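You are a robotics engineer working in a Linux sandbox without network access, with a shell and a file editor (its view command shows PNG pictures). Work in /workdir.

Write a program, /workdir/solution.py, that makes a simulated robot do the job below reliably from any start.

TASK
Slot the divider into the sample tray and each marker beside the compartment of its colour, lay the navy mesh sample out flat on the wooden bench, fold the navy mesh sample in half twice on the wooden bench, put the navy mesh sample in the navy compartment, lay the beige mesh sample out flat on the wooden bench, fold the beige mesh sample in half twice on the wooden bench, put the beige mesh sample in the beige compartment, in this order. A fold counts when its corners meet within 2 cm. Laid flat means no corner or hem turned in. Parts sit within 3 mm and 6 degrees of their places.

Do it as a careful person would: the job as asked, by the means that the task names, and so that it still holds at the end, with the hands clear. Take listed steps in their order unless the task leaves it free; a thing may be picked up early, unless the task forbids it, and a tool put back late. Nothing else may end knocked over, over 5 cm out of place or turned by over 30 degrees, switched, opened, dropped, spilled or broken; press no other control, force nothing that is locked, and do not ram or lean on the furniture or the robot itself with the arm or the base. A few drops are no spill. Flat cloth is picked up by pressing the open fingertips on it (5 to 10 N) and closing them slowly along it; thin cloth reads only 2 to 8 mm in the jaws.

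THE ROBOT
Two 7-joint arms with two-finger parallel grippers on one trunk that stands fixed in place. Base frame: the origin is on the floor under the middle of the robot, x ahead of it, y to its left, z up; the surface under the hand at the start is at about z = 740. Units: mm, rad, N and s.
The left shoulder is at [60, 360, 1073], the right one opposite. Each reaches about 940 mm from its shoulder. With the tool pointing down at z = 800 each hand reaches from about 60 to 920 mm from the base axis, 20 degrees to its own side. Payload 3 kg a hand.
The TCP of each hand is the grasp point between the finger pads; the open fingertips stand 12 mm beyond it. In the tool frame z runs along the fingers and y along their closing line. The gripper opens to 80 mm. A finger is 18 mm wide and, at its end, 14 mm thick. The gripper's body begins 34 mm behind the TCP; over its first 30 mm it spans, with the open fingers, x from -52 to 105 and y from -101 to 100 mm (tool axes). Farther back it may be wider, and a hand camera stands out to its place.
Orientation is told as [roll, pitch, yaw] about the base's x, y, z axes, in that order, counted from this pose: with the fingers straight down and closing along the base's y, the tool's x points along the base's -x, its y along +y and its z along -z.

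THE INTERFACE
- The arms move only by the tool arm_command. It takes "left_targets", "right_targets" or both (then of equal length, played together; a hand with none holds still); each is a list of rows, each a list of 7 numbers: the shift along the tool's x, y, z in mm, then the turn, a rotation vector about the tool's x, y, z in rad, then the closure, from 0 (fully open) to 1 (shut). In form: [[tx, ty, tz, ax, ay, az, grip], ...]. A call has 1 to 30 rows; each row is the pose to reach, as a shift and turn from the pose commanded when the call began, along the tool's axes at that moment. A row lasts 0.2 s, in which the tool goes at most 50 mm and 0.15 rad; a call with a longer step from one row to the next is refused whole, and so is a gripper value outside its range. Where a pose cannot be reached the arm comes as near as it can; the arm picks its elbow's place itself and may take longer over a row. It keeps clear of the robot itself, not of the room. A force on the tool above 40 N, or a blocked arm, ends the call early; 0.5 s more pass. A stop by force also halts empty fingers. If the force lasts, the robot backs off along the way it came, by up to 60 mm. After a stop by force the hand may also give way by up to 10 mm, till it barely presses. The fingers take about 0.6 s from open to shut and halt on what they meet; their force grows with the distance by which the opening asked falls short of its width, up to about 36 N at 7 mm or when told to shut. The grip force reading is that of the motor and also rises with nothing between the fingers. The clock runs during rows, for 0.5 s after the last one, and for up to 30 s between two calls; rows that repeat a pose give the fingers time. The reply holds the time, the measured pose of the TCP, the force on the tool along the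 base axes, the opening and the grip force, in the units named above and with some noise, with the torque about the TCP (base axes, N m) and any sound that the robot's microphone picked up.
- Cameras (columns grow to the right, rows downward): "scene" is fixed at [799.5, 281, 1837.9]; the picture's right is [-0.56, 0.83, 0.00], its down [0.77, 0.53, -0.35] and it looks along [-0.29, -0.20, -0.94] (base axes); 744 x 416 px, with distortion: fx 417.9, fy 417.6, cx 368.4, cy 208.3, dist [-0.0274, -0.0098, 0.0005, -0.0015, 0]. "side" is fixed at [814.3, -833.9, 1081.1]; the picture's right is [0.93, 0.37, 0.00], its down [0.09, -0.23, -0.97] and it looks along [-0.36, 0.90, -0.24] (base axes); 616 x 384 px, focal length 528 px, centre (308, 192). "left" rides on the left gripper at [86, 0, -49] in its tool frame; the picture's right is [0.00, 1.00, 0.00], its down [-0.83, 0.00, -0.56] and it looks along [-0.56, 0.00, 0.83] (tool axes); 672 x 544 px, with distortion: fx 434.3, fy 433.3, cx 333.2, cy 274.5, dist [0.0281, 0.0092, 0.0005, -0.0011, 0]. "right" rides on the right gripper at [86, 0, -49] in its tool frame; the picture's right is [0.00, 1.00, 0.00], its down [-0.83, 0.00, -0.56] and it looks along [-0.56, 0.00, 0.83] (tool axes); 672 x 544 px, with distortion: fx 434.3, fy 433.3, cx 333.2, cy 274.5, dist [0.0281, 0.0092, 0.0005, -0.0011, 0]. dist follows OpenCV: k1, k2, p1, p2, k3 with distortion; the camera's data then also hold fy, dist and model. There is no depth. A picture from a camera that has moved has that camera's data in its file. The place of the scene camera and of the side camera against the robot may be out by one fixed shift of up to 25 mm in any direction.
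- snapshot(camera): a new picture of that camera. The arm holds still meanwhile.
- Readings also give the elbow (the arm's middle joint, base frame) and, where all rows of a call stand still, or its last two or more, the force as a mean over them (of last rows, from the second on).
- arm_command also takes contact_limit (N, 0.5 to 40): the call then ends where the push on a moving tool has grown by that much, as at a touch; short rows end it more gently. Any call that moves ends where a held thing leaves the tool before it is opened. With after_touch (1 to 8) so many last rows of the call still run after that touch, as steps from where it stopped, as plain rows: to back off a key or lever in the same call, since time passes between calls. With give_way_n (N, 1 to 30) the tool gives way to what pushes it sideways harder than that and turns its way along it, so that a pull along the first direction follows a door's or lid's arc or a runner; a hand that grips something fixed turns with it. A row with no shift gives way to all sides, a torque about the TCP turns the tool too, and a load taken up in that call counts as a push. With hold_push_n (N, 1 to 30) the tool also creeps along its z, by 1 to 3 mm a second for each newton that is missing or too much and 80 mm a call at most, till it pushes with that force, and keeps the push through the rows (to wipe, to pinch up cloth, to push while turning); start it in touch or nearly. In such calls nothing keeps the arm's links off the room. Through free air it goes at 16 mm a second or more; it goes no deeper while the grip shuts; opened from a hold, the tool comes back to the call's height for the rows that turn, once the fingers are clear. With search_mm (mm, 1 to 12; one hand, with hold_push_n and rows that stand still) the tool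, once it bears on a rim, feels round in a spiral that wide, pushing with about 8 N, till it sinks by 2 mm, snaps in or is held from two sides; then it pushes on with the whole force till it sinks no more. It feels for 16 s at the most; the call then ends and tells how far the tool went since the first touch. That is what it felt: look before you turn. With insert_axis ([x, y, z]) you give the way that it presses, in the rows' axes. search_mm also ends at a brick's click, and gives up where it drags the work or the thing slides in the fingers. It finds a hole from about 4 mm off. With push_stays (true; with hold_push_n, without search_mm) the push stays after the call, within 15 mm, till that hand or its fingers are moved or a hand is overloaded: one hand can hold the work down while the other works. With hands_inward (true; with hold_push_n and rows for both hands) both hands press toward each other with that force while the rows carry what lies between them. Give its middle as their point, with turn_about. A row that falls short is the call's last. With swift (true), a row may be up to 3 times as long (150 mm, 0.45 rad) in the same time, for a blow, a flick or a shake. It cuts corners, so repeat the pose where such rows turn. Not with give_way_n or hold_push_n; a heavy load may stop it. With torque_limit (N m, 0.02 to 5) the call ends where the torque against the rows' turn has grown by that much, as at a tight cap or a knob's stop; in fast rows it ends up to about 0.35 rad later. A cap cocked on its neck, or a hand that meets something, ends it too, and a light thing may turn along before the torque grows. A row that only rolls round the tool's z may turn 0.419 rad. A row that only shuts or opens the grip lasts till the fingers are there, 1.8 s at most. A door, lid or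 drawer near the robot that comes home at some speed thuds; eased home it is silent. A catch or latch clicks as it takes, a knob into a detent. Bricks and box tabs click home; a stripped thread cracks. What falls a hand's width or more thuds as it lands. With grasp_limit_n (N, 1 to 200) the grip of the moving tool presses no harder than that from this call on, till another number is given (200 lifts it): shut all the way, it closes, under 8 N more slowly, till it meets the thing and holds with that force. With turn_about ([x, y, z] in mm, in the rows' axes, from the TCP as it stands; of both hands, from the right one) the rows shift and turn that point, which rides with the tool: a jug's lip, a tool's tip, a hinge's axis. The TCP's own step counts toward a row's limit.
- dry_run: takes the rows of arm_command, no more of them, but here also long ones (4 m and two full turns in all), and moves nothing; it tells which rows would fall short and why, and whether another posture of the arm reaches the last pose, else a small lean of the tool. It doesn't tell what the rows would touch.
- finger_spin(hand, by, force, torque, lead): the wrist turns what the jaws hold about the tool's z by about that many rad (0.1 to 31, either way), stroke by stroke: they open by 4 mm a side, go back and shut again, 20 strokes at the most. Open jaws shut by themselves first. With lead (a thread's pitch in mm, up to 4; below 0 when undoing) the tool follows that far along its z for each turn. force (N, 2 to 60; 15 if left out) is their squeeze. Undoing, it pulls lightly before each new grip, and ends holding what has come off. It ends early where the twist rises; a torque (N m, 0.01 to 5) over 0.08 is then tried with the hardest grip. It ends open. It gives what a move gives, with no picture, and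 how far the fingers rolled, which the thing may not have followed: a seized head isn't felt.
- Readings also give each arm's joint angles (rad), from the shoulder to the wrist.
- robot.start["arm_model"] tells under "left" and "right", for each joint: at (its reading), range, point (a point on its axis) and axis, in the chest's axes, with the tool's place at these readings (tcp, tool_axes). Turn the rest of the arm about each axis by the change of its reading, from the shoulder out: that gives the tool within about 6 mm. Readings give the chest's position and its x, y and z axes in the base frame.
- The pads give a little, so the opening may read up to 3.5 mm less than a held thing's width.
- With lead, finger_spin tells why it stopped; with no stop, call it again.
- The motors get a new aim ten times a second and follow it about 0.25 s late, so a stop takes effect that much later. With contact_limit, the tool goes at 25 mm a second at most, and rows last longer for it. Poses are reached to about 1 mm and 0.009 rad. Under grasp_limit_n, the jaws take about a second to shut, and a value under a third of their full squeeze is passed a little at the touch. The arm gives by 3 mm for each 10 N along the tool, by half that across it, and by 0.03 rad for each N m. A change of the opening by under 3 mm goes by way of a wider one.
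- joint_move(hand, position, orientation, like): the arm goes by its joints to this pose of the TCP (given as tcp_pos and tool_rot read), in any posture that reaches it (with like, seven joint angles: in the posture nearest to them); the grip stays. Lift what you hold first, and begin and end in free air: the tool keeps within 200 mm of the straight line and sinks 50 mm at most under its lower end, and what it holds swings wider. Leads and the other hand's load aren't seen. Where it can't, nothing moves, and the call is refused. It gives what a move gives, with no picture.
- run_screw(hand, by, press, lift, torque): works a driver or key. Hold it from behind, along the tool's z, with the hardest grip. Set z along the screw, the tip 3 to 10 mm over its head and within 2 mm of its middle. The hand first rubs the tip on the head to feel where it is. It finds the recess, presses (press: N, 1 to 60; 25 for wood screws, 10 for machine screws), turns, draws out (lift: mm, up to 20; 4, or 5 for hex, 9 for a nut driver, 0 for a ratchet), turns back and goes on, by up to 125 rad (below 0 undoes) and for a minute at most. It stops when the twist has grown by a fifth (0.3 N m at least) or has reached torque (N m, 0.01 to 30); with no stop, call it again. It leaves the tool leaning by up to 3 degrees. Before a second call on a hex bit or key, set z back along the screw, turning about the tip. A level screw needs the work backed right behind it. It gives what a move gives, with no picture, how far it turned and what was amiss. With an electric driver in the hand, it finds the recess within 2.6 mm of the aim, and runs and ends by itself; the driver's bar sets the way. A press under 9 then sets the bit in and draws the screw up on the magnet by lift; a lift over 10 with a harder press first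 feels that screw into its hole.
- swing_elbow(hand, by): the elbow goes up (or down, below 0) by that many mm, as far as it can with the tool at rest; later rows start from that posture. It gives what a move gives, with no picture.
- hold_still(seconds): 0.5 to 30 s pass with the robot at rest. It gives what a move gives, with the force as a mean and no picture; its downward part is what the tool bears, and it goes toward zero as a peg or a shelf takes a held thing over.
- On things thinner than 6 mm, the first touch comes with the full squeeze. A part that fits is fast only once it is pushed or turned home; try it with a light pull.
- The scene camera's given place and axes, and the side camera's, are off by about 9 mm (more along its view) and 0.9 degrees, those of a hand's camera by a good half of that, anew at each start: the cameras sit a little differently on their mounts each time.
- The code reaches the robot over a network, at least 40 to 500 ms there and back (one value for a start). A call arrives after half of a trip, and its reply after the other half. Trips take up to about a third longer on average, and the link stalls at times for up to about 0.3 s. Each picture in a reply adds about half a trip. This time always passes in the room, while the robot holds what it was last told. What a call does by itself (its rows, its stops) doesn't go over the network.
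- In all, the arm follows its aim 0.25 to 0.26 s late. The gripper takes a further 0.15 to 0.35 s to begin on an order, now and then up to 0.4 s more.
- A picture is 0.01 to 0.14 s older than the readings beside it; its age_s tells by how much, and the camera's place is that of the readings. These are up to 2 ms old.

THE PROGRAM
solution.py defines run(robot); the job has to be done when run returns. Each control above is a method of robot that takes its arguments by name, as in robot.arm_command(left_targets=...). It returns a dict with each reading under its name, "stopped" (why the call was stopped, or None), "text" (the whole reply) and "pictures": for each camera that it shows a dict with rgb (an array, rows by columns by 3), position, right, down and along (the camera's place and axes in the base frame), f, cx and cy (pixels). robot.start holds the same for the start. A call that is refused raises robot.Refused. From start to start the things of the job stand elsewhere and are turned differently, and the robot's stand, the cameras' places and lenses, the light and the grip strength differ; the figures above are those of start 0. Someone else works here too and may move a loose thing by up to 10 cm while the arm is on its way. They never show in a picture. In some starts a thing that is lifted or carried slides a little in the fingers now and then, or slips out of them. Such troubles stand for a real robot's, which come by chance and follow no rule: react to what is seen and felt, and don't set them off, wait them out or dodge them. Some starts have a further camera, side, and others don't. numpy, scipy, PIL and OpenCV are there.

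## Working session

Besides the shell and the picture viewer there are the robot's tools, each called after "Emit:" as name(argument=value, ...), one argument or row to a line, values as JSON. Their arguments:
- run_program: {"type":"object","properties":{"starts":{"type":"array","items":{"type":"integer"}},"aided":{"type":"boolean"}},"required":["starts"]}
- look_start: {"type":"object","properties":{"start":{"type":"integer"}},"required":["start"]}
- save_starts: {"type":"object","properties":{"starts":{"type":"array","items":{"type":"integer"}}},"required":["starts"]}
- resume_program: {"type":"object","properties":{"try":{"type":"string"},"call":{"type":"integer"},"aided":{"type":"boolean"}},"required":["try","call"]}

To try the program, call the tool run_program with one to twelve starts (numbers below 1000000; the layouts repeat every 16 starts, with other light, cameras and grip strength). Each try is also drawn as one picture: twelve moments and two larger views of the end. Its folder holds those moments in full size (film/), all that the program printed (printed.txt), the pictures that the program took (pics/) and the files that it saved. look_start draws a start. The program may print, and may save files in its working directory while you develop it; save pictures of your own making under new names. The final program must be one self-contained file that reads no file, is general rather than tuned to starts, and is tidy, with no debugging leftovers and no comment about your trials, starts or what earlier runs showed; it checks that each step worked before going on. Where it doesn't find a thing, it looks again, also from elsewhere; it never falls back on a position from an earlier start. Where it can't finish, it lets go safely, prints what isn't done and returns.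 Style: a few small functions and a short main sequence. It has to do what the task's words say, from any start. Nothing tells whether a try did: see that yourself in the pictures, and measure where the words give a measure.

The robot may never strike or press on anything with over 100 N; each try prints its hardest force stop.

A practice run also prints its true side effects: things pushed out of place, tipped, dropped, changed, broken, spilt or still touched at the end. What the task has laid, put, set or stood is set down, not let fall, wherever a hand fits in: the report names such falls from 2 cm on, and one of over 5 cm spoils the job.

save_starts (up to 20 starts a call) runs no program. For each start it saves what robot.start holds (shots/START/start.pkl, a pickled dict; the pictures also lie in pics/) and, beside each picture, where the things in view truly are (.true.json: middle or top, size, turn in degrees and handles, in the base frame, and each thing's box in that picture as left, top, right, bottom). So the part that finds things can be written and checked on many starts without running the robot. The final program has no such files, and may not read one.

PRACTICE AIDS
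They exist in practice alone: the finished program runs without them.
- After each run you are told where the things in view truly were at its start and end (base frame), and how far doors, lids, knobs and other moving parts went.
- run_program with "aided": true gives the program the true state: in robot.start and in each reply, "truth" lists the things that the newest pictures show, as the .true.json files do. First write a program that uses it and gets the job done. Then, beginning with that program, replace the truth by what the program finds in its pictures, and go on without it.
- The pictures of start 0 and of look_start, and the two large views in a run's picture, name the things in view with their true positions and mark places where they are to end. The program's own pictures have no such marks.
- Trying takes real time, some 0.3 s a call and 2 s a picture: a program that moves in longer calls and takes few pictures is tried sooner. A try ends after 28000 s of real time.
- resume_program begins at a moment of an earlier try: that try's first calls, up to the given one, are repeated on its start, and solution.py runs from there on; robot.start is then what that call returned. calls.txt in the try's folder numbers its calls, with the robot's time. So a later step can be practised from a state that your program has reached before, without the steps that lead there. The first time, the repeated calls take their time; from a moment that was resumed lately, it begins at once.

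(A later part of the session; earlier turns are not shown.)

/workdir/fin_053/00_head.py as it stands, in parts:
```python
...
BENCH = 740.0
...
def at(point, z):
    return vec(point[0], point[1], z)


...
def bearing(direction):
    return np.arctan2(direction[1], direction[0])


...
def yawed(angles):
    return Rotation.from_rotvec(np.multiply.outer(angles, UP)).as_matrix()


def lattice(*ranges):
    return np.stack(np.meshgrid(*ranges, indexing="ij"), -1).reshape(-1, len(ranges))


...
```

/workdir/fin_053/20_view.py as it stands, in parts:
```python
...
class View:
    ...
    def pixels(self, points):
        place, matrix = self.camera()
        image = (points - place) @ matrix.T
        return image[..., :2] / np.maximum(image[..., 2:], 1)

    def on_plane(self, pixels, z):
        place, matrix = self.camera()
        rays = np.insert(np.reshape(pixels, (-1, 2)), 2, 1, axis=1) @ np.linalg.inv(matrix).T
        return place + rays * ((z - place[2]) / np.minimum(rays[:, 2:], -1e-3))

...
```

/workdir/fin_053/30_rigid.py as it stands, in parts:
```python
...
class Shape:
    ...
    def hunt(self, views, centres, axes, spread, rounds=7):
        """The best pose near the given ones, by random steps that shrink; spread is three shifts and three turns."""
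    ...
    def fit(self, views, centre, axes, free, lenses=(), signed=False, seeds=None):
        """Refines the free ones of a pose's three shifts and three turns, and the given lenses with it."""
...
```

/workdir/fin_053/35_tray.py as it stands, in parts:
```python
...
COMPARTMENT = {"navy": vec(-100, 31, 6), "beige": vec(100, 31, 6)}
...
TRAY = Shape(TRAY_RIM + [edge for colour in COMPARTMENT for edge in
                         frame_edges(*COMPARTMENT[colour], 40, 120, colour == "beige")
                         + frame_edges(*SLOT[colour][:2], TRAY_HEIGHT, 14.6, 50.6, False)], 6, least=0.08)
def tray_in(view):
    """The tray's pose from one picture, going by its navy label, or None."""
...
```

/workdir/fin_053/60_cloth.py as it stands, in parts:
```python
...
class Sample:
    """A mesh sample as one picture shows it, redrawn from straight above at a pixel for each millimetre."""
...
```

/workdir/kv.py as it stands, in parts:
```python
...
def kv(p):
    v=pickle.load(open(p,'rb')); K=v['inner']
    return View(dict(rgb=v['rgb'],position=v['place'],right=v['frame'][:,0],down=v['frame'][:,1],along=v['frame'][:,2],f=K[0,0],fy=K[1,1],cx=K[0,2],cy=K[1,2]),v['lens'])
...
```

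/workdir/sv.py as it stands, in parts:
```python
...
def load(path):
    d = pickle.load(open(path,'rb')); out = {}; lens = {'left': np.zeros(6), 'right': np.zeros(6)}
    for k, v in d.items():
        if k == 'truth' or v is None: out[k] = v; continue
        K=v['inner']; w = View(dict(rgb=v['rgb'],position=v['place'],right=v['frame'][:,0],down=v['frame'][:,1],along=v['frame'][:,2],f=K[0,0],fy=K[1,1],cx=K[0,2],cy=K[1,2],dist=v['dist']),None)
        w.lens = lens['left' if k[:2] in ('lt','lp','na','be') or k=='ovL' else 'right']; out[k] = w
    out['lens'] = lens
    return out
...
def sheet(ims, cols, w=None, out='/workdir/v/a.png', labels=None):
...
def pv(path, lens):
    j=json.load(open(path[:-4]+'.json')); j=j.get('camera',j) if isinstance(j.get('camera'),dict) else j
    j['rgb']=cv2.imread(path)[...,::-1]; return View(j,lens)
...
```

Emit:
run_program(
  starts=[500,501,502,503,504,505,506,507,508,509,510,511],
)

```text
start 500: the program ran to its end; ended at 996 s after 584 calls; force stops 0; side effects: none; picture: runs/053_start500/film.png
truly, at the start (base frame, mm): tray divider middle [813.0, 0.0, 767.0], turned -90.0 degrees; navy marker middle [742.0, -107.0, 770.0], turned -40.0 degrees; beige marker middle [674.0, 43.0, 761.0], turned 44.0 degrees; navy mesh sample middle [456.0, 357.0, 756.0]; wooden bench top [723.0, -210.0, 740.0], turned -90.0 degrees; navy compartment top [503.0, -319.0, 746.0], turned -90.0 degrees; beige mesh sample middle [779.0, 360.0, 756.0]; beige compartment top [703.0, -319.0, 746.0], turned -90.0 degrees; sample tray middle [603.0, -350.0, 755.0], turned -90.0 degrees; divider rest middle [783.0, 0.0, 749.0], turned -90.0 degrees
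truly, at the end (base frame, mm): tray divider middle [596.0, -319.0, 764.0], turned -90.0 degrees; navy marker middle [496.0, -469.0, 777.0], turned -90.0 degrees; beige marker middle [696.0, -469.0, 777.0], turned 90.0 degrees; navy mesh sample middle [494.0, -318.0, 757.0]; wooden bench top [723.0, -210.0, 740.0], turned -90.0 degrees; navy compartment top [496.0, -319.0, 746.0], turned -90.0 degrees; beige mesh sample middle [706.0, -304.0, 760.0]; beige compartment top [696.0, -319.0, 746.0], turned -90.0 degrees
truly, parts that move: light switch rocker turns from -7 (shut) to 7 (open) degrees: 7 at the start, 7 to 7 on the way, 7 at the end
Done: find the tray.
Done: slot the divider.
Done: slot the navy marker.
Done: slot the beige marker.
Done: find a bare place on the bench.
The navy sample lies flat.
The navy sample in 2 layers: corners 6 mm apart, hump 5 mm.
The navy sample in 2 layers: corners 10 mm apart, hump 4 mm.
The navy sample in 4 layers: corners 8 mm apart, hump 4 mm.
The navy sample in 4 layers: corners 4 mm apart, hump 3 mm.
The navy sample in 4 layers: corners 3 mm apart, hump 10 mm.
Done: lay out, fold and stow the navy sample.
The beige sample lies flat.
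The beige sample in 2 layers: corners 14 mm apart, hump 6 mm.
The beige sample in 2 layers: corners 7 mm apart, hump 4 mm.
The beige sample in 4 layers: corners 13 mm apart, hump 5 mm.
The beige sample in 4 layers: corners 8 mm apart, hump 10 mm.
Done: lay out, fold and stow the beige sample.
Done: check that the samples are still in their compartments.
Done: check that the parts are still in their slots.

start 501: the program ran to its end; ended at 1543 s after 783 calls; force stops 0; side effects: none; picture: runs/053_start501/film.png
truly, at the start (base frame, mm): tray divider middle [758.0, -1.0, 767.0], turned -94.0 degrees; navy marker middle [673.0, -81.0, 770.0], turned -8.0 degrees; beige marker middle [709.0, 123.0, 770.0], turned -82.0 degrees; navy mesh sample middle [406.0, 357.0, 756.0]; wooden bench top [673.0, -210.0, 740.0], turned -90.0 degrees; navy compartment top [453.0, -319.0, 746.0], turned -90.0 degrees; beige mesh sample middle [724.0, 351.0, 756.0]; beige compartment top [653.0, -319.0, 746.0], turned -90.0 degrees; divider rest middle [728.0, 1.0, 749.0], turned -94.0 degrees; sample tray middle [553.0, -350.0, 755.0], turned -90.0 degrees
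truly, at the end (base frame, mm): tray divider middle [550.0, -313.0, 764.0], turned 90.0 degrees; navy marker middle [449.0, -464.0, 777.0], turned -90.0 degrees; beige marker middle [649.0, -464.0, 777.0], turned -90.0 degrees; navy mesh sample middle [445.0, -307.0, 757.0]; wooden bench top [673.0, -210.0, 740.0], turned -90.0 degrees; navy compartment top [450.0, -313.0, 746.0], turned -90.0 degrees; beige mesh sample middle [650.0, -308.0, 756.0]; beige compartment top [650.0, -313.0, 746.0], turned -90.0 degrees
truly, parts that move: light switch rocker turns from -7 (shut) to 7 (open) degrees: 7 at the start, 7 to 7 on the way, 7 at the end
Done: find the tray.
Done: slot the divider.
Done: slot the navy marker.
Done: slot the beige marker.
Done: find a bare place on the bench.
The navy sample lies flat.
The navy sample in 2 layers: corners 7 mm apart, hump 6 mm.
The navy sample in 2 layers: corners 9 mm apart, hump 4 mm.
The navy sample in 4 layers: corners 6 mm apart, hump 5 mm.
The navy sample in 4 layers: corners 8 mm apart, hump 14 mm.
The navy sample came out badly and is laid out again.
The navy sample lies flat.
The navy sample in 2 layers: corners 10 mm apart, hump 5 mm.
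The navy sample in 2 layers: corners 14 mm apart, hump 4 mm.
The navy sample in 4 layers: corners 6 mm apart, hump 3 mm.
The navy sample in 4 layers: corners 4 mm apart, hump 11 mm.
Done: lay out, fold and stow the navy sample.
The beige sample lies flat.
The beige sample in 2 layers: corners 15 mm apart, hump 6 mm.
The beige sample in 2 layers: corners 13 mm apart, hump 4 mm.
The beige sample in 4 layers: corners 12 mm apart, hump 9 mm.
The beige sample in 4 layers: corners 7 mm apart, hump 7 mm.
Done: lay out, fold and stow the beige sample.
Done: check that the samples are still in their compartments.
Done: check that the parts are still in their slots.

start 502: the program ran to its end; ended at 2719 s after 1431 calls; force stops 0; side effects: none; picture: runs/053_start502/film.png
truly, at the start (base frame, mm): tray divider middle [763.0, -200.0, 767.0], turned -90.0 degrees; navy marker middle [624.0, -290.0, 761.0], turned 51.0 degrees; beige marker middle [718.0, -128.0, 770.0], turned 152.0 degrees; navy mesh sample middle [406.0, 157.0, 756.0]; wooden bench top [673.0, -410.0, 740.0], turned -90.0 degrees; navy compartment top [453.0, -519.0, 746.0], turned -90.0 degrees; beige mesh sample middle [755.0, 159.0, 756.0]; beige compartment top [653.0, -519.0, 746.0], turned -90.0 degrees; sample tray middle [553.0, -550.0, 755.0], turned -90.0 degrees; divider rest middle [733.0, -200.0, 749.0], turned -90.0 degrees
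truly, at the end (base frame, mm): tray divider middle [550.0, -521.0, 764.0], turned -90.0 degrees; navy marker middle [451.0, -672.0, 777.0], turned 90.0 degrees; beige marker middle [651.0, -671.0, 777.0], turned 90.0 degrees; navy mesh sample middle [446.0, -508.0, 756.0]; wooden bench top [673.0, -410.0, 740.0], turned -90.0 degrees; navy compartment top [450.0, -521.0, 746.0], turned -90.0 degrees; beige mesh sample middle [477.0, -199.0, 750.0]; beige compartment top [650.0, -520.0, 746.0], turned -90.0 degrees; sample tray middle [550.0, -551.0, 755.0], turned -90.0 degrees
truly, parts that move: light switch rocker turns from -7 (shut) to 7 (open) degrees: 7 at the start, 7 to 7 on the way, 7 at the end
Done: find the tray.
Done: slot the divider.
Done: slot the navy marker.
Done: slot the beige marker.
Done: find a bare place on the bench.
The navy sample lies flat.
The navy sample in 2 layers: corners 5 mm apart, hump 7 mm.
The navy sample in 2 layers: corners 6 mm apart, hump 4 mm.
The navy sample in 4 layers: corners 14 mm apart, hump 2 mm.
The navy sample in 4 layers: corners 24 mm apart, hump 8 mm.
The navy sample came out badly and is laid out again.
The navy sample lies flat.
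The navy sample in 2 layers: corners 11 mm apart, hump 5 mm.
The navy sample in 2 layers: corners 13 mm apart, hump 5 mm.
The navy sample in 4 layers: corners 9 mm apart, hump 5 mm.
The navy sample in 4 layers: corners 2 mm apart, hump 5 mm.
The navy sample in 4 layers: corners 4 mm apart, hump 26 mm.
The navy sample came out badly and is laid out again.
The navy sample lies flat.
The navy sample in 2 layers: corners 6 mm apart, hump 5 mm.
The navy sample in 2 layers: corners 6 mm apart, hump 4 mm.
The navy sample in 4 layers: corners 13 mm apart, hump 5 mm.
The navy sample in 4 layers: corners 20 mm apart, hump 21 mm.
The navy sample came out badly and is laid out again.
The navy sample lies flat.
The navy sample in 2 layers: corners 16 mm apart, hump 5 mm.
The navy sample in 2 layers: corners 5 mm apart, hump 4 mm.
The navy sample in 4 layers: corners 13 mm apart, hump 3 mm.
The navy sample in 4 layers: corners 13 mm apart, hump 2 mm.
Done: lay out, fold and stow the navy sample.
The beige sample lies flat.
The beige sample in 2 layers: corners 7 mm apart, hump 5 mm.
The beige sample in 2 layers: corners 8 mm apart, hump 5 mm.
The beige sample in 2 layers: corners 6 mm apart, hump 6 mm.
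The beige sample in 4 layers: corners 25 mm apart, hump 1 mm.
The beige sample came out badly and is laid out again.
Stopped by Trouble('the samples are taking too long'). Not done: lay out, fold and stow the beige sample; check that the samples are still in their compartments; check that the parts are still in their slots.

start 503: the program ran to its end; ended at 2635 s after 1425 calls; force stops 0; side effects: none; picture: runs/053_start503/film.png
truly, at the start (base frame, mm): tray divider middle [813.0, -50.0, 767.0], turned -90.0 degrees; navy marker middle [665.0, -66.0, 761.0], turned -81.0 degrees; beige marker middle [718.0, 60.0, 767.0], turned 13.0 degrees; navy mesh sample middle [456.0, 306.0, 756.0]; wooden bench top [723.0, -260.0, 740.0], turned -90.0 degrees; navy compartment top [503.0, -369.0, 746.0], turned -90.0 degrees; beige mesh sample middle [761.0, 333.0, 756.0]; beige compartment top [703.0, -369.0, 746.0], turned -90.0 degrees; sample tray middle [603.0, -400.0, 755.0], turned -90.0 degrees
truly, at the end (base frame, mm): tray divider middle [597.0, -359.0, 764.0], turned 90.0 degrees; navy marker middle [497.0, -510.0, 777.0], turned -90.0 degrees; beige marker middle [697.0, -510.0, 777.0], turned 90.0 degrees; navy mesh sample middle [489.0, -354.0, 757.0]; wooden bench top [723.0, -260.0, 740.0], turned -90.0 degrees; navy compartment top [497.0, -359.0, 746.0], turned -90.0 degrees; beige mesh sample middle [690.0, -366.0, 757.0]; beige compartment top [697.0, -360.0, 746.0], turned -90.0 degrees
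truly, parts that move: light switch rocker turns from -7 (shut) to 7 (open) degrees: 7 at the start, 7 to 7 on the way, 7 at the end
Done: find the tray.
Done: slot the divider.
Done: slot the navy marker.
Done: slot the beige marker.
Done: find a bare place on the bench.
The navy sample lies flat.
The navy sample in 2 layers: corners 7 mm apart, hump 6 mm.
The navy sample in 2 layers: corners 7 mm apart, hump 4 mm.
The navy sample in 4 layers: corners 10 mm apart, hump 10 mm.
The navy sample in 4 layers: corners 5 mm apart, hump 3 mm.
The navy sample in 4 layers: corners 3 mm apart, hump 14 mm.
Done: lay out, fold and stow the navy sample.
The beige sample lies flat.
The beige sample in 2 layers: corners 12 mm apart, hump 7 mm.
The beige sample in 2 layers: corners 13 mm apart, hump 4 mm.
The beige sample in 4 layers: corners 9 mm apart, hump 3 mm.
The beige sample in 4 layers: corners 10 mm apart, hump 14 mm.
The beige sample came out badly and is laid out again.
The beige sample lies flat.
The beige sample in 2 layers: corners 9 mm apart, hump 3 mm.
The beige sample in 2 layers: corners 13 mm apart, hump 3 mm.
The beige sample in 4 layers: corners 10 mm apart, hump 2 mm.
The beige sample came out badly and is laid out again.
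The beige sample lies flat.
The beige sample in 2 layers: corners 15 mm apart, hump 7 mm.
The beige sample in 2 layers: corners 16 mm apart, hump 4 mm.
The beige sample in 4 layers: corners 11 mm apart, hump 12 mm.
The beige sample in 4 layers: corners 7 mm apart, hump 4 mm.
The beige sample in 4 layers: corners 33 mm apart, hump 26 mm.
The beige sample came out badly and is laid out again.
The beige sample lies flat.
The beige sample in 2 layers: corners 8 mm apart, hump 4 mm.
The beige sample in 2 layers: corners 10 mm apart, hump 4 mm.
The beige sample in 4 layers: corners 13 mm apart, hump 5 mm.
The beige sample in 4 layers: corners 68 mm apart, hump 3 mm.
The beige sample came out badly and is laid out again.
Stopped by Trouble('the samples are taking too long'). Not done: lay out, fold and stow the beige sample; check that the samples are still in their compartments; check that the parts are still in their slots.

start 504: the program ran to its end; ended at 2812 s after 1283 calls; force stops 2, the hardest at 40 N; side effects: none; picture: runs/053_start504/film.png
truly, at the start (base frame, mm): tray divider middle [812.0, -66.0, 767.0], turned -91.0 degrees; navy marker middle [698.0, -178.0, 761.0], turned 83.0 degrees; beige marker middle [640.0, -13.0, 761.0], turned 62.0 degrees; navy mesh sample middle [456.0, 306.0, 756.0]; wooden bench top [723.0, -260.0, 740.0], turned -90.0 degrees; navy compartment top [503.0, -369.0, 746.0], turned -90.0 degrees; beige mesh sample middle [776.0, 333.0, 757.0]; beige compartment top [703.0, -369.0, 746.0], turned -90.0 degrees; sample tray middle [603.0, -400.0, 755.0], turned -90.0 degrees
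truly, at the end (base frame, mm): tray divider middle [598.0, -360.0, 764.0], turned 90.0 degrees; navy marker middle [498.0, -511.0, 777.0], turned 91.0 degrees; beige marker middle [698.0, -510.0, 777.0], turned -90.0 degrees; navy mesh sample middle [490.0, -378.0, 756.0]; wooden bench top [723.0, -260.0, 740.0], turned -90.0 degrees; navy compartment top [498.0, -360.0, 746.0], turned -90.0 degrees; beige mesh sample middle [776.0, 333.0, 757.0]; beige compartment top [698.0, -359.0, 746.0], turned -90.0 degrees
Done: find the tray.
Done: slot the divider.
Done: slot the navy marker.
Done: slot the beige marker.
Done: find a bare place on the bench.
The navy sample lies flat.
The navy sample in 2 layers: corners 13 mm apart, hump 6 mm.
The navy sample in 2 layers: corners 16 mm apart, hump 5 mm.
The navy sample in 4 layers: corners 8 mm apart, hump 13 mm.
The navy sample in 4 layers: corners 6 mm apart, hump 4 mm.
The navy sample in 4 layers: corners 4 mm apart, hump 35 mm.
The navy sample came out badly and is laid out again.
The navy sample lies flat.
The navy sample in 2 layers: corners 7 mm apart, hump 5 mm.
The navy sample in 2 layers: corners 6 mm apart, hump 3 mm.
The navy sample in 4 layers: corners 7 mm apart, hump 4 mm.
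The navy sample in 4 layers: corners 13 mm apart, hump 14 mm.
The navy sample came out badly and is laid out again.
The navy sample lies flat.
The navy sample in 2 layers: corners 7 mm apart, hump 6 mm.
The navy sample in 2 layers: corners 10 mm apart, hump 3 mm.
The navy sample in 4 layers: corners 6 mm apart, hump 6 mm.
The navy sample in 4 layers: corners 2 mm apart, hump 16 mm.
The navy sample came out badly and is laid out again.
The navy sample lies flat.
The navy sample in 2 layers: corners 10 mm apart, hump 5 mm.
The navy sample in 2 layers: corners 8 mm apart, hump 4 mm.
The navy sample in 4 layers: corners 9 mm apart, hump 5 mm.
The navy sample in 4 layers: corners 20 mm apart, hump 21 mm.
The navy sample came out badly and is laid out again.
Stopped by Trouble('the samples are taking too long'). Not done: lay out, fold and stow the navy sample; lay out, fold and stow the beige sample; check that the samples are still in their compartments; check that the parts are still in their slots.

start 505: the program ran to its end; ended at 2641 s after 1440 calls; force stops 0; side effects: none; picture: runs/053_start505/film.png
truly, at the start (base frame, mm): tray divider middle [820.0, -66.0, 767.0], turned -92.0 degrees; navy marker middle [777.0, -88.0, 770.0], turned -153.0 degrees; beige marker middle [731.0, -18.0, 768.0], turned -178.0 degrees; navy mesh sample middle [456.0, 307.0, 756.0]; wooden bench top [723.0, -260.0, 740.0], turned -90.0 degrees; navy compartment top [503.0, -369.0, 746.0], turned -90.0 degrees; beige mesh sample middle [757.0, 314.0, 756.0]; beige compartment top [703.0, -369.0, 746.0], turned -90.0 degrees; sample tray middle [603.0, -400.0, 755.0], turned -90.0 degrees; divider rest middle [790.0, -65.0, 749.0], turned -92.0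 degrees
truly, at the end (base frame, mm): tray divider middle [598.0, -369.0, 764.0], turned -90.0 degrees; navy marker middle [497.0, -519.0, 777.0], turned -90.0 degrees; beige marker middle [697.0, -520.0, 777.0], turned -90.0 degrees; navy mesh sample middle [520.0, -32.0, 751.0]; wooden bench top [723.0, -260.0, 740.0], turned -90.0 degrees; navy compartment top [498.0, -368.0, 746.0], turned -90.0 degrees; beige mesh sample middle [488.0, 110.0, 753.0]; beige compartment top [698.0, -369.0, 746.0], turned -90.0 degrees
Done: find the tray.
Done: slot the divider.
Done: slot the navy marker.
Done: slot the beige marker.
Done: find a bare place on the bench.
Stopped by Trouble('the samples are taking too long'). Not done: lay out, fold and stow the navy sample; lay out, fold and stow the beige sample; check that the samples are still in their compartments; check that the parts are still in their slots.

start 506: the program ran to its end; ended at 998 s after 483 calls; force stops 0; side effects: none; picture: runs/053_start506/film.png
truly, at the start (base frame, mm): tray divider middle [767.0, -9.0, 767.0], turned -92.0 degrees; navy marker middle [713.0, -119.0, 770.0], turned 28.0 degrees; beige marker middle [620.0, 33.0, 761.0], turned 4.0 degrees; navy mesh sample middle [406.0, 357.0, 756.0]; wooden bench top [673.0, -210.0, 740.0], turned -90.0 degrees; navy compartment top [453.0, -319.0, 746.0], turned -90.0 degrees; beige mesh sample middle [712.0, 360.0, 756.0]; beige compartment top [653.0, -319.0, 746.0], turned -90.0 degrees; sample tray middle [553.0, -350.0, 755.0], turned -90.0 degrees; divider rest middle [737.0, -8.0, 749.0], turned -92.0 degrees
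truly, at the end (base frame, mm): tray divider middle [549.0, -320.0, 764.0], turned -90.0 degrees; navy marker middle [449.0, -470.0, 777.0], turned 90.0 degrees; beige marker middle [649.0, -471.0, 777.0], turned 90.0 degrees; navy mesh sample middle [450.0, -317.0, 756.0]; wooden bench top [673.0, -210.0, 740.0], turned -90.0 degrees; navy compartment top [450.0, -319.0, 746.0], turned -90.0 degrees; beige mesh sample middle [644.0, -313.0, 756.0]; beige compartment top [650.0, -320.0, 746.0], turned -90.0 degrees
Done: find the tray.
Done: slot the divider.
Done: slot the navy marker.
Done: slot the beige marker.
Done: find a bare place on the bench.
The navy sample lies flat.
The navy sample in 2 layers: corners 8 mm apart, hump 6 mm.
The navy sample in 2 layers: corners 5 mm apart, hump 5 mm.
The navy sample in 4 layers: corners 9 mm apart, hump 8 mm.
The navy sample in 4 layers: corners 8 mm apart, hump 3 mm.
Done: lay out, fold and stow the navy sample.
The beige sample lies flat.
The beige sample in 2 layers: corners 12 mm apart, hump 7 mm.
The beige sample in 2 layers: corners 12 mm apart, hump 4 mm.
The beige sample in 4 layers: corners 12 mm apart, hump 5 mm.
The beige sample in 4 layers: corners 9 mm apart, hump 5 mm.
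Done: lay out, fold and stow the beige sample.
Done: check that the samples are still in their compartments.
Done: check that the parts are still in their slots.

start 507: the program ran to its end; ended at 1962 s after 1057 calls; force stops 0; side effects: none; picture: runs/053_start507/film.png
truly, at the start (base frame, mm): tray divider middle [813.0, -50.0, 767.0], turned -90.0 degrees; navy marker middle [714.0, -122.0, 766.0], turned 176.0 degrees; beige marker middle [673.0, -19.0, 761.0], turned -153.0 degrees; navy mesh sample middle [456.0, 307.0, 756.0]; wooden bench top [723.0, -260.0, 740.0], turned -90.0 degrees; navy compartment top [503.0, -369.0, 746.0], turned -90.0 degrees; beige mesh sample middle [777.0, 330.0, 756.0]; beige compartment top [703.0, -369.0, 746.0], turned -90.0 degrees; sample tray middle [603.0, -400.0, 755.0], turned -90.0 degrees
truly, at the end (base frame, mm): tray divider middle [598.0, -364.0, 764.0], turned 90.0 degrees; navy marker middle [498.0, -514.0, 777.0], turned 90.0 degrees; beige marker middle [697.0, -515.0, 777.0], turned -90.0 degrees; navy mesh sample middle [491.0, -357.0, 756.0]; wooden bench top [723.0, -260.0, 740.0], turned -90.0 degrees; navy compartment top [498.0, -363.0, 746.0], turned -90.0 degrees; beige mesh sample middle [692.0, -373.0, 758.0]; beige compartment top [698.0, -364.0, 746.0], turned -90.0 degrees
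Done: find the tray.
Done: slot the divider.
Done: slot the navy marker.
Done: slot the beige marker.
Done: find a bare place on the bench.
The navy sample lies flat.
The navy sample in 2 layers: corners 5 mm apart, hump 6 mm.
The navy sample in 2 layers: corners 10 mm apart, hump 4 mm.
The navy sample in 4 layers: corners 12 mm apart, hump 5 mm.
The navy sample in 4 layers: corners 13 mm apart, hump 10 mm.
The navy sample in 4 layers: corners 27 mm apart, hump 14 mm.
The navy sample came out badly and is laid out again.
The navy sample lies flat.
The navy sample in 2 layers: corners 9 mm apart, hump 5 mm.
The navy sample in 2 layers: corners 10 mm apart, hump 5 mm.
The navy sample in 4 layers: corners 9 mm apart, hump 3 mm.
The navy sample in 4 layers: corners 7 mm apart, hump 3 mm.
Done: lay out, fold and stow the navy sample.
The beige sample lies flat.
The beige sample in 2 layers: corners 12 mm apart, hump 6 mm.
The beige sample in 2 layers: corners 7 mm apart, hump 5 mm.
The beige sample in 4 layers: corners 13 mm apart, hump 12 mm.
The beige sample in 4 layers: corners 11 mm apart, hump 12 mm.
The beige sample came out badly and is laid out again.
The beige sample lies flat.
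The beige sample in 2 layers: corners 10 mm apart, hump 5 mm.
The beige sample in 2 layers: corners 7 mm apart, hump 5 mm.
The beige sample in 4 layers: corners 12 mm apart, hump 3 mm.
The beige sample in 4 layers: corners 10 mm apart, hump 9 mm.
Done: lay out, fold and stow the beige sample.
Done: check that the samples are still in their compartments.
Done: check that the parts are still in their slots.

start 508: the program ran to its end; ended at 2648 s after 1489 calls; force stops 0; side effects: none; picture: runs/053_start508/film.png
truly, at the start (base frame, mm): tray divider middle [865.0, -23.0, 767.0], turned -94.0 degrees; navy marker middle [814.0, -89.0, 770.0], turned 162.0 degrees; beige marker middle [769.0, 72.0, 765.0], turned 142.0 degrees; navy mesh sample middle [506.0, 357.0, 756.0]; wooden bench top [773.0, -210.0, 740.0], turned -90.0 degrees; navy compartment top [553.0, -319.0, 746.0], turned -90.0 degrees; beige mesh sample middle [851.0, 387.0, 756.0]; beige compartment top [753.0, -319.0, 746.0], turned -90.0 degrees; sample tray middle [653.0, -350.0, 755.0], turned -90.0 degrees
truly, at the end (base frame, mm): tray divider middle [653.0, -316.0, 764.0], turned 90.0 degrees; navy marker middle [551.0, -467.0, 777.0], turned 90.0 degrees; beige marker middle [752.0, -469.0, 777.0], turned -90.0 degrees; navy mesh sample middle [550.0, -312.0, 756.0]; wooden bench top [773.0, -210.0, 740.0], turned -90.0 degrees; navy compartment top [553.0, -316.0, 746.0], turned -90.0 degrees; beige mesh sample middle [579.0, 7.0, 750.0]; beige compartment top [753.0, -317.0, 746.0], turned -90.0 degrees
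Done: find the tray.
Done: slot the divider.
Done: slot the navy marker.
Done: slot the beige marker.
Done: find a bare place on the bench.
The navy sample lies flat.
The navy sample in 2 layers: corners 4 mm apart, hump 6 mm.
The navy sample in 2 layers: corners 6 mm apart, hump 5 mm.
The navy sample in 4 layers: corners 13 mm apart, hump 5 mm.
The navy sample in 4 layers: corners 16 mm apart, hump 2 mm.
Done: lay out, fold and stow the navy sample.
The beige sample lies flat.
The beige sample in 2 layers: corners 14 mm apart, hump 6 mm.
The beige sample in 2 layers: corners 16 mm apart, hump 5 mm.
The beige sample in 4 layers: corners 46 mm apart, hump 13 mm.
The beige sample came out badly and is laid out again.
The beige sample lies flat.
The beige sample in 2 layers: corners 12 mm apart, hump 6 mm.
The beige sample in 2 layers: corners 8 mm apart, hump 4 mm.
The beige sample in 4 layers: corners 12 mm apart, hump 9 mm.
The beige sample in 4 layers: corners 67 mm apart, hump 4 mm.
The beige sample came out badly and is laid out again.
The beige sample lies flat.
The beige sample in 2 layers: corners 11 mm apart, hump 6 mm.
The beige sample in 2 layers: corners 9 mm apart, hump 5 mm.
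The beige sample in 4 layers: corners 53 mm apart, hump 10 mm.
The beige sample came out badly and is laid out again.
Stopped by Trouble('the samples are taking too long'). Not done: lay out, fold and stow the beige sample; check that the samples are still in their compartments; check that the parts are still in their slots.

start 509: the program ran to its end; ended at 1614 s after 851 calls; force stops 0; side effects: none; picture: runs/053_start509/film.png
truly, at the start (base frame, mm): tray divider middle [820.0, -67.0, 767.0], turned -91.0 degrees; navy marker middle [730.0, -165.0, 768.0], turned 20.0 degrees; beige marker middle [656.0, 20.0, 761.0], turned 140.0 degrees; navy mesh sample middle [456.0, 307.0, 756.0]; wooden bench top [723.0, -260.0, 740.0], turned -90.0 degrees; navy compartment top [503.0, -369.0, 746.0], turned -90.0 degrees; beige mesh sample middle [774.0, 330.0, 756.0]; beige compartment top [703.0, -369.0, 746.0], turned -90.0 degrees; sample tray middle [603.0, -400.0, 755.0], turned -90.0 degrees; divider rest middle [790.0, -66.0, 749.0], turned -91.0 degrees
truly, at the end (base frame, mm): tray divider middle [600.0, -359.0, 764.0], turned 90.0 degrees; navy marker middle [500.0, -510.0, 777.0], turned 90.0 degrees; beige marker middle [699.0, -510.0, 777.0], turned 90.0 degrees; navy mesh sample middle [497.0, -353.0, 755.0]; wooden bench top [723.0, -260.0, 740.0], turned -90.0 degrees; navy compartment top [500.0, -359.0, 746.0], turned -90.0 degrees; beige mesh sample middle [700.0, -358.0, 757.0]; beige compartment top [700.0, -359.0, 746.0], turned -90.0 degrees
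truly, parts that move: light switch rocker turns from -7 (shut) to 7 (open) degrees: 7 at the start, 7 to 7 on the way, 7 at the end
Done: find the tray.
Done: slot the divider.
Done: slot the navy marker.
Done: slot the beige marker.
Done: find a bare place on the bench.
The navy sample lies flat.
The navy sample in 2 layers: corners 8 mm apart, hump 5 mm.
The navy sample in 2 layers: corners 8 mm apart, hump 5 mm.
The navy sample in 4 layers: corners 10 mm apart, hump 5 mm.
The navy sample in 4 layers: corners 4 mm apart, hump 2 mm.
Done: lay out, fold and stow the navy sample.
The beige sample lies flat.
The beige sample in 2 layers: corners 14 mm apart, hump 6 mm.
The beige sample in 2 layers: corners 16 mm apart, hump 6 mm.
The beige sample in 4 layers: corners 10 mm apart, hump 11 mm.
The beige sample in 4 layers: corners 6 mm apart, hump 5 mm.
The beige sample in 4 layers: corners 9 mm apart, hump 5 mm.
The beige sample in 4 layers: corners 7 mm apart, hump 13 mm.
Done: lay out, fold and stow the beige sample.
Done: check that the samples are still in their compartments.
Done: check that the parts are still in their slots.

start 510: the program ran to its end; ended at 798 s after 485 calls; force stops 0; side effects: none; picture: runs/053_start510/film.png
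truly, at the start (base frame, mm): tray divider middle [813.0, -50.0, 767.0], turned -90.0 degrees; navy marker middle [682.0, -184.0, 761.0], turned 118.0 degrees; beige marker middle [674.0, -34.0, 761.0], turned -106.0 degrees; navy mesh sample middle [456.0, 307.0, 756.0]; wooden bench top [723.0, -260.0, 740.0], turned -90.0 degrees; navy compartment top [503.0, -369.0, 746.0], turned -90.0 degrees; beige mesh sample middle [766.0, 289.0, 756.0]; beige compartment top [703.0, -369.0, 746.0], turned -90.0 degrees; sample tray middle [603.0, -400.0, 755.0], turned -90.0 degrees; divider rest middle [783.0, -50.0, 749.0], turned -90.0 degrees
truly, at the end (base frame, mm): tray divider middle [598.0, -364.0, 764.0], turned 90.0 degrees; navy marker middle [497.0, -514.0, 777.0], turned 90.0 degrees; beige marker middle [697.0, -515.0, 777.0], turned -90.0 degrees; navy mesh sample middle [496.0, -366.0, 760.0]; wooden bench top [723.0, -260.0, 740.0], turned -90.0 degrees; navy compartment top [498.0, -363.0, 746.0], turned -90.0 degrees; beige mesh sample middle [694.0, -356.0, 755.0]; beige compartment top [698.0, -364.0, 746.0], turned -90.0 degrees
truly, parts that move: light switch rocker turns from -7 (shut) to 7 (open) degrees: 7 at the start, 7 to 7 on the way, 7 at the end
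Done: find the tray.
Done: slot the divider.
Done: slot the navy marker.
Done: slot the beige marker.
Done: find a bare place on the bench.
The navy sample lies flat.
The navy sample in 2 layers: corners 11 mm apart, hump 6 mm.
The navy sample in 2 layers: corners 9 mm apart, hump 4 mm.
The navy sample in 4 layers: corners 6 mm apart, hump 8 mm.
The navy sample in 4 layers: corners 1 mm apart, hump 9 mm.
Done: lay out, fold and stow the navy sample.
The beige sample lies flat.
The beige sample in 2 layers: corners 9 mm apart, hump 7 mm.
The beige sample in 2 layers: corners 10 mm apart, hump 4 mm.
The beige sample in 4 layers: corners 11 mm apart, hump 4 mm.
The beige sample in 4 layers: corners 7 mm apart, hump 2 mm.
Done: lay out, fold and stow the beige sample.
Done: check that the samples are still in their compartments.
Done: check that the parts are still in their slots.

start 511: the program ran to its end; ended at 892 s after 539 calls; force stops 0; side effects: none; picture: runs/053_start511/film.png
truly, at the start (base frame, mm): tray divider middle [821.0, -84.0, 767.0], turned -101.0 degrees; navy marker middle [765.0, -92.0, 770.0], turned 102.0 degrees; beige marker middle [747.0, 95.0, 761.0], turned -148.0 degrees; navy mesh sample middle [456.0, 306.0, 756.0]; wooden bench top [723.0, -260.0, 740.0], turned -90.0 degrees; navy compartment top [503.0, -369.0, 746.0], turned -90.0 degrees; beige mesh sample middle [791.0, 328.0, 756.0]; beige compartment top [703.0, -369.0, 746.0], turned -90.0 degrees; sample tray middle [603.0, -400.0, 755.0], turned -90.0 degrees; divider rest middle [792.0, -78.0, 749.0], turned -101.0 degrees
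truly, at the end (base frame, mm): tray divider middle [598.0, -369.0, 764.0], turned -90.0 degrees; navy marker middle [498.0, -519.0, 777.0], turned 91.0 degrees; beige marker middle [698.0, -520.0, 777.0], turned -90.0 degrees; navy mesh sample middle [495.0, -373.0, 756.0]; wooden bench top [723.0, -260.0, 740.0], turned -90.0 degrees; navy compartment top [499.0, -369.0, 746.0], turned -90.0 degrees; beige mesh sample middle [693.0, -367.0, 755.0]; beige compartment top [699.0, -369.0, 746.0], turned -90.0 degrees
truly, parts that move: light switch rocker turns from -7 (shut) to 7 (open) degrees: 7 at the start, 7 to 7 on the way, 7 at the end
Done: find the tray.
Done: slot the divider.
Done: slot the navy marker.
Done: slot the beige marker.
Done: find a bare place on the bench.
The navy sample lies flat.
The navy sample in 2 layers: corners 7 mm apart, hump 6 mm.
The navy sample in 2 layers: corners 6 mm apart, hump 4 mm.
The navy sample in 4 layers: corners 8 mm apart, hump 8 mm.
The navy sample in 4 layers: corners 14 mm apart, hump 3 mm.
Done: lay out, fold and stow the navy sample.
The beige sample lies flat.
The beige sample in 2 layers: corners 10 mm apart, hump 7 mm.
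The beige sample in 2 layers: corners 13 mm apart, hump 4 mm.
The beige sample in 4 layers: corners 10 mm apart, hump 5 mm.
The beige sample in 4 layers: corners 10 mm apart, hump 3 mm.
Done: lay out, fold and stow the beige sample.
Done: check that the samples are still in their compartments.
Done: check that the parts are still in their slots.
```

```bash
cd /workdir; ls runs/053_start504/pics | head -12; ls runs/053_start504/pics | wc -l; head -5 runs/053_start504/calls.txt; tail -3 runs/053_start504/calls.txt; cat runs/053_start504/pics/005_right.json | head -c 900; for r in runs/053*; do echo $r $(stat -c %y $r/printed.txt | cut -c12-19) $(ls -t $r/pics/*.png | tail -1 | xargs stat -c %y | cut -c12-19) $(ls -t $r/pics/*.png | head -1 | xargs stat -c %y | cut -c12-19) $(tail -1 $r/calls.txt); done
```

```text
000_left.json
000_left.png
000_right.json
000_right.png
000_scene.json
000_scene.png
000_side.json
000_side.png
005_right.json
005_right.png
009_right.json
009_right.png
540
1 3.4 s joint_move
2 5.3 s joint_move
3 6.7 s hold_still
4 7.2 s snapshot
5 9.7 s joint_move
1281 2808.2 s arm_command
1282 2809.4 s arm_command
1283 2811.6 s joint_move
{"position": [348.3, -329.1, 1304.8], "right": [0.0013, 1.0, -0.0027], "down": [0.8516, 0.0002, 0.5243], "along": [0.5243, -0.003, -0.8516], "f": 434.3, "cx": 333.2, "cy": 274.5, "fy": 433.3, "dist": [0.0281, 0.0092, 0.0005, -0.0011, 0], "model": "radial", "age_s": 0.048}runs/053_start500 13:57:07 00:00:00 00:00:00 584 996.2 s joint_move
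runs/053_start501 14:17:30 00:00:00 00:00:00 783 1542.9 s joint_move
runs/053_start502 15:18:32 00:00:00 00:00:00 1431 2719.3 s joint_move
runs/053_start503 15:09:14 00:00:00 00:00:00 1425 2634.9 s joint_move
runs/053_start504 15:10:35 00:00:00 00:00:00 1283 2811.6 s joint_move
runs/053_start505 15:19:52 00:00:00 00:00:00 1440 2641.2 s joint_move
runs/053_start506 13:49:44 00:00:00 00:00:00 483 997.7 s joint_move
runs/053_start507 14:31:57 00:00:00 00:00:00 1057 1962.3 s joint_move
runs/053_start508 15:13:28 00:00:00 00:00:00 1489 2647.8 s joint_move
runs/053_start509 14:20:10 00:00:00 00:00:00 851 1613.8 s joint_move
runs/053_start510 13:46:14 00:00:00 00:00:00 485 797.6 s joint_move
runs/053_start511 13:49:19 00:00:00 00:00:00 539 892.5 s joint_move
```

```bash
cd /workdir; cat > fv.py <<'EOF'
exec(open('/workdir/kv.py').read())
def pics(run):
    out=[]
    for f in glob.glob(run+'/pics/*.json'):
        n,h=os.path.basename(f)[:-5].split('_')
        if int(n)>0: j=json.load(open(f)); out.append((int(n),h,f[:-5]+'.png',np.array(j['position']),np.array(j['along'])))
    return sorted(out,key=lambda p:p[0])
def scans(run):
    P=pics(run); out=[]; i=0
    while i<len(P)-2:
        if P[i+1][0]==P[i][0]+2 and P[i+2][0]==P[i][0]+4 and P[i][1]==P[i+1][1]==P[i+2][1] and abs(P[i][3][2]-P[i+2][3][2])<5:
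            n,h,f,p,a=P[i]; out.append(dict(n=n,hand=h,files=[q[2] for q in P[i:i+3]],h=p[2]-740,pos=p)); i+=3
        else: i+=1
    return out
LC={}
def lenses(run):
    f=run+'/lens.pkl'
    if not os.path.exists(f):
        V,tray=calib2(run); L={'right':V[0].lens.copy(),'left':np.zeros(6)}
        v=pv([p for p in pics(run) if p[1]=='left'][0][2],L['left'])
        seed = TRAY.hunt([v], tray[0][None], tray[1][None], [10, 10, 6, .02, .02, .03])
        TRAY.fit([v], *tray, [], [L['left']], True, [TRAY.fit([v], *seed, range(6), signed=True)])
        pickle.dump((L,tray),open(f,'wb'))
    return pickle.load(open(f,'rb'))
def calib2(run):
    lens=np.zeros(6); views=[pv(p[2],lens) for p in pics(run) if p[1]=='right' and p[0]<30][:4]
    pose=tray_in(views[0])
    seeds = [TRAY.fit([view], *TRAY.hunt([view], pose[0][None], pose[1][None], [10, 10, 6, .02, .02, .03]), range(6), signed=True) for view in views]
    return views, TRAY.fit(views, at(pose[0], BENCH), yawed(bearing(pose[1][:, 0])), [0, 1, 5], [lens], True, seeds)
def ssmp(run,sc,c,reach=None,z=None):
    L,_=lenses(run); V=[pv(f,L[sc['hand']]) for f in sc['files']]
    z=z or (743 if sc['h']>400 else 759); reach=reach or (330 if sc['h']>300 else 110)
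    return Sample(V,c,V[0].on_plane(V[0].inner[:2,2]-[0,55],z)[0],reach,z)
def rgb(f,g=None):
    r=cv2.imread(f)[...,::-1]; return 255*(r/255.)**(g or (0.6 if np.median(r[150:350,250:420])<110 else 1.3))
def times(run): return {int(l.split()[0]):float(l.split()[1]) for l in open(run+'/calls.txt')}
EOF
cat > t53.py <<'EOF'
exec(open('/workdir/fv.py').read())
for r in sorted(glob.glob('runs/053*')):
    print(r[-3:],' '.join(f"{s['n']}{'W' if s['h']>400 else 'T' if s['h']>300 else 't' if s['pos'][1]<lenses(r)[1][0][1]+100 else 'i'}" for s in scans(r)))
EOF
time python3 t53.py
```

```text
500 203W 219W 245W 270W 285W 313W 345i 355i 384i 408i 431T 439t 447W 465W 493W 524i 535i 563i 598T 606t 617T 624T
501 204W 255W 287i 353T 361t 369W 406W 425W 490W 509W 533W 561W 592i 602i 630i 656T 664t 672W 690W 717W 748i 758i 786i 812T 820t 830T 837T
502 179W 205W 230W 255W 287i 298i 330i 354i 363W 385W 408W 432W 460W 492i 502i 530i 554i 586T 594t 602W 620W 639W 658W 682W 705W 728W 750W 773W 797W 823W 854i 864i 895i 930T 938t 945W 963W 982W 1001W 1024W 1047W 1070W 1092W 1116W 1143W 1174i 1184i 1211i 1243T 1251t 1259W 1282W 1289W 1313W 1336W 1360W 1383W 1410W 1441i 1451i 1472i
503 205W 230W 281W 323i 355i 379i 402T 410t 419W 437W 465W 496i 507i 535i 564T 572t 579W 598W 616W 628W 647W 671W 695W 718W 745W 776i 786i 814i 840T 847W 865W 895W 914W 938W 961W 984W 1006W 1029W 1051W 1075W 1102W 1133i 1143i 1170i 1194i 1225T 1233t 1240W 1259W 1277W 1296W 1315W 1338W 1361W 1388W 1418i 1428i 1456i 1484T 1492t
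504 205W 231W 255W 280W 304W 328W 352W 380W 411i 422i 450i 474i 506T 514t 540W 559W 580W 598W 615W 654W 678W 702W 743i 796T 804t 811W 831W 853W 877W 901W 928W 959i 969i 1000i 1035T 1043t 1050W 1068W 1086W 1105W 1124W 1142W 1161W 1184W 1212W 1239W 1270i 1280i 1310i 1345T 1353t
505 182W 233W 259W 274W 281W 306W 313W 328W 377W 396W 415W 456W 480W 518W 525W 540W 556W 570W 593W 616W 639W 653W 676W 691W 706W 721W 743W 758W 781W 818W 825W 841W 856W 870W 898W 913W 941W 996W 1010W 1047W 1054W 1077W 1099W 1121W 1136W 1158W 1186W 1213W 1241W 1268W 1295W 1323W 1350W 1378W 1405W 1433W 1460W 1487W
506 208W 238W 281i 310i 340T 348t 357W 375W 407W 438i 448i 477i 503T 511t 521T 528T
507 209W 237W 270i 280i 309i 357T 365t 372W 391W 410W 430W 453W 506W 537i 547i 575i 601T 609t 618W 635W 642W 669W 700i 710i 738i 764T 772t 779W 798W 816W 836W 859W 882W 906W 928W 952W 959W 1017i 1027i 1055i 1079T 1087t 1097T 1105T
508 178W 204W 234W 267i 277i 336T 344t 353W 371W 431i 441i 470i 479W 501W 523W 542W 565W 588W 616W 647i 657i 685i 714T 722t 729W 740W 761W 779W 791W 809W 849W 868W 888W 907W 925W 943W 967W 991W 1015W 1036W 1059W 1083W 1106W 1130W 1148W 1171W 1194W 1210W 1228W 1245W 1265W 1286W 1309W 1329W 1353W 1372W 1394W 1416W 1439W 1462W 1488W 1519i 1529i 1556i
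509 260W 283W 307W 339W 362W 390W 397W 416W 439W 463W 487W 530W 558W 586W 627i 658i 683T 691t 700W 717W 745W 776i 786i 813i 837i 857i 880T 888t 898T 905T
510 202W 232W 275i 304i 341T 349t 404W 436i 446i 474i 500T 519T 526T
511 177W 228W 243W 273W 305i 315i 344i 370T 379t 387W 405W 433W 462W 493i 503i 557T 566t 576T 583T
real	0m13.230s
user	0m18.750s
sys	0m0.713s
```

```bash
cd /workdir; sed -i 's/ and abs(P\[i\]\[3\]\[2\]-P\[i+2\]\[3\]\[2\])<5:/ and abs(P[i][3][2]-P[i+2][3][2])<15:/; s/P\[i+1\]\[0\]==P\[i\]\[0\]+2 and P\[i+2\]\[0\]==P\[i\]\[0\]+4/P[i+2][0]<=P[i][0]+5/' fv.py; python3 t53.py | cut -c1-330 | head -3; cat > t54.py <<'EOF'
exec(open('/workdir/fv.py').read())
for p in pics('runs/053_start501'):
    if 200<p[0]<380: print(p[0],p[1],p[3].round(),end='; ')
EOF
python3 t54.py; sed -n '270,345p' runs/053_start501/calls.txt | awk '{printf "%s:%s:%s ", $1,$2,substr($4,1,4)}'
```

```text
500 176W 203W 219W 245W 270W 285W 313W 345i 355i 384i 408i 431T 439t 447W 465W 493W 524i 535i 563i 598T 606t 617T 624T
501 177W 204W 229W 255W 287i 297i 326i 353T 361t 369W 387W 406W 425W 446W 465W 490W 509W 533W 561W 592i 602i 630i 656T 664t 672W 690W 717W 748i 758i 786i 812T 820t 830T 837T
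502 179W 205W 230W 255W 287i 298i 330i 354i 363W 385W 408W 432W 460W 492i 502i 530i 554i 586T 594t 602W 620W 639W 658W 682W 705W 728W 750W 773W 797W 823W 854i 864i 895i 930T 938t 945W 963W 982W 1001W 1024W 1047W 1070W 1092W 1116W 1143W 1174i 1184i 1211i 1243T 1251t 1259W 1282W 1289W 1313W 1336W 1360W 1383W 1410W 1441i 1451i 1472
204 left [ 413.   28. 1229.]; 206 left [ 384.   14. 1229.]; 208 left [ 388.  111. 1230.]; 213 left [416. 111. 926.]; 214 right [540. -94. 925.]; 229 left [ 413.   28. 1229.]; 231 left [ 383.   13. 1229.]; 234 left [ 388.  111. 1230.]; 239 left [405. 277. 921.]; 240 right [ 464. -188.  918.]; 255 left [ 413.   27. 1229.]; 257 left [ 384.   12. 1229.]; 259 left [ 389.  110. 1229.]; 264 left [287. 206. 927.]; 265 right [ 295. -115.  925.]; 274 left [378. 240. 875.]; 275 right [378. -36. 875.]; 287 left [409. 277. 976.]; 289 left [395. 270. 976.]; 291 left [398. 316. 975.]; 297 right [402. -61. 974.]; 300 right [388. -68. 974.]; 302 right [390. -22. 974.]; 307 left [370. 256. 920.]; 326 right [399. -64. 982.]; 329 right [386. -71. 981.]; 331 right [389. -26. 982.]; 335 right [ 463. -347. 1179.]; 338 right [374. -38. 919.]; 353 right [ 409. -318. 1085.]; 355 right [ 390. -328. 1085.]; 357 right [ 393. -261. 1086.]; 361 right [ 365. -393.  987.]; 363 right [ 352. -400.  987.]; 365 right [ 354. -354.  988.]; 369 right [ 393. -301. 1228.]; 371 right [ 363. -316. 1228.]; 373 right [ 366. -218. 1229.]; 376 right [ 385. -343.  927.]; 270:548.2:arm_ 271:549.6:arm_ 272:551.5:arm_ 273:555.2:arm_ 274:556.7:arm_ 275:558.4:arm_ 276:560.8:arm_ 277:563.5:join 278:567.3:join 279:568.3:arm_ 280:569.7:hold 281:570.0:snap 282:571.8:arm_ 283:572.1:snap 284:573.9:arm_ 285:574.2:snap 286:575.9:arm_ 287:578.0:join 288:579.3:hold 289:579.7:snap 290:581.9:join 291:583.3:arm_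 292:583.6:snap 293:586.2:arm_ 294:588.4:arm_ 295:590.0:arm_ 296:593.6:arm_ 297:599.2:arm_ 298:601.7:arm_ 299:603.3:arm_ 300:607.1:arm_ 301:608.5:arm_ 302:610.3:arm_ 303:613.3:arm_ 304:615.0:join 305:616.3:hold 306:616.6:snap 307:618.4:arm_ 308:618.7:snap 309:620.5:arm_ 310:620.8:snap 311:624.2:join 312:625.2:arm_ 313:626.5:hold 314:626.9:snap 315:628.7:arm_ 316:629.0:snap 317:630.9:arm_ 318:631.2:snap 319:633.8:join 320:635.1:hold 321:635.4:snap 322:637.3:arm_ 323:637.6:snap 324:639.6:arm_ 325:639.9:snap 326:643.2:join 327:644.7:arm_ 328:645.0:snap 329:647.0:arm_ 330:648.9:arm_ 331:650.5:arm_ 332:654.2:arm_ 333:655.8:arm_ 334:659.0:arm_ 335:660.0:arm_ 336:662.5:arm_ 337:664.7:join 338:666.0:hold 339:666.3:snap 340:668.1:arm_ 341:668.4:snap 342:670.4:arm_ 343:670.9:snap 344:674.3:join 345:675.7:arm_ 
```

```bash
cd /workdir; cat > t55.py <<'EOF'
exec(open('/workdir/fv.py').read())
def stows(r):
    S=scans(r); out=[]
    for k,s in enumerate(S):
        if 300<s['h']<400 and S[k-1]['h']<300 and S[k-1]['pos'][1]>lenses(r)[1][0][1]+100:
            nxt=S[k+1] if k+1<len(S) and S[k+1]['h']<300 else None
            out.append((S[k-1],s,nxt,'navy' if s['pos'][0]<lenses(r)[1][0][0]-60 else 'beige'))
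    return out
def topview(r,sc,centre,reach,z,scale=1.5,k=0):
    L,_=lenses(r); v=pv(sc['files'][k],L[sc['hand']]); st=np.arange(-reach,reach,1/scale)
    px=v.pixels(at(centre,z)+lattice(st,st,[0])).reshape(len(st),-1,2).astype(np.float32)
    im=cv2.remap(v.rgb.astype(np.float32),px,None,cv2.INTER_CUBIC).clip(0,255); m=np.median(im[len(st)//3:-len(st)//3,len(st)//3:-len(st)//3])
    return 255*(im/255)**(np.log(.5)/np.log(np.clip(m,20,235)/255))
if __name__=='__main__':
    ims=[]
    for r in sorted(glob.glob('runs/053*')):
        if r[-3:] not in sys.argv[1:]: continue
        L,tray=lenses(r)
        for a,b,c,col in stows(r):
            ims.append(tag(topview(r,b,tray[0]+tray[1]@COMPARTMENT[col],130,757,1.3),f"{r[-3:]} {b['n']}",.6))
    sheet(ims,5)
EOF
python3 t55.py 501 502 503 504 507
```

```text
(no output)
```

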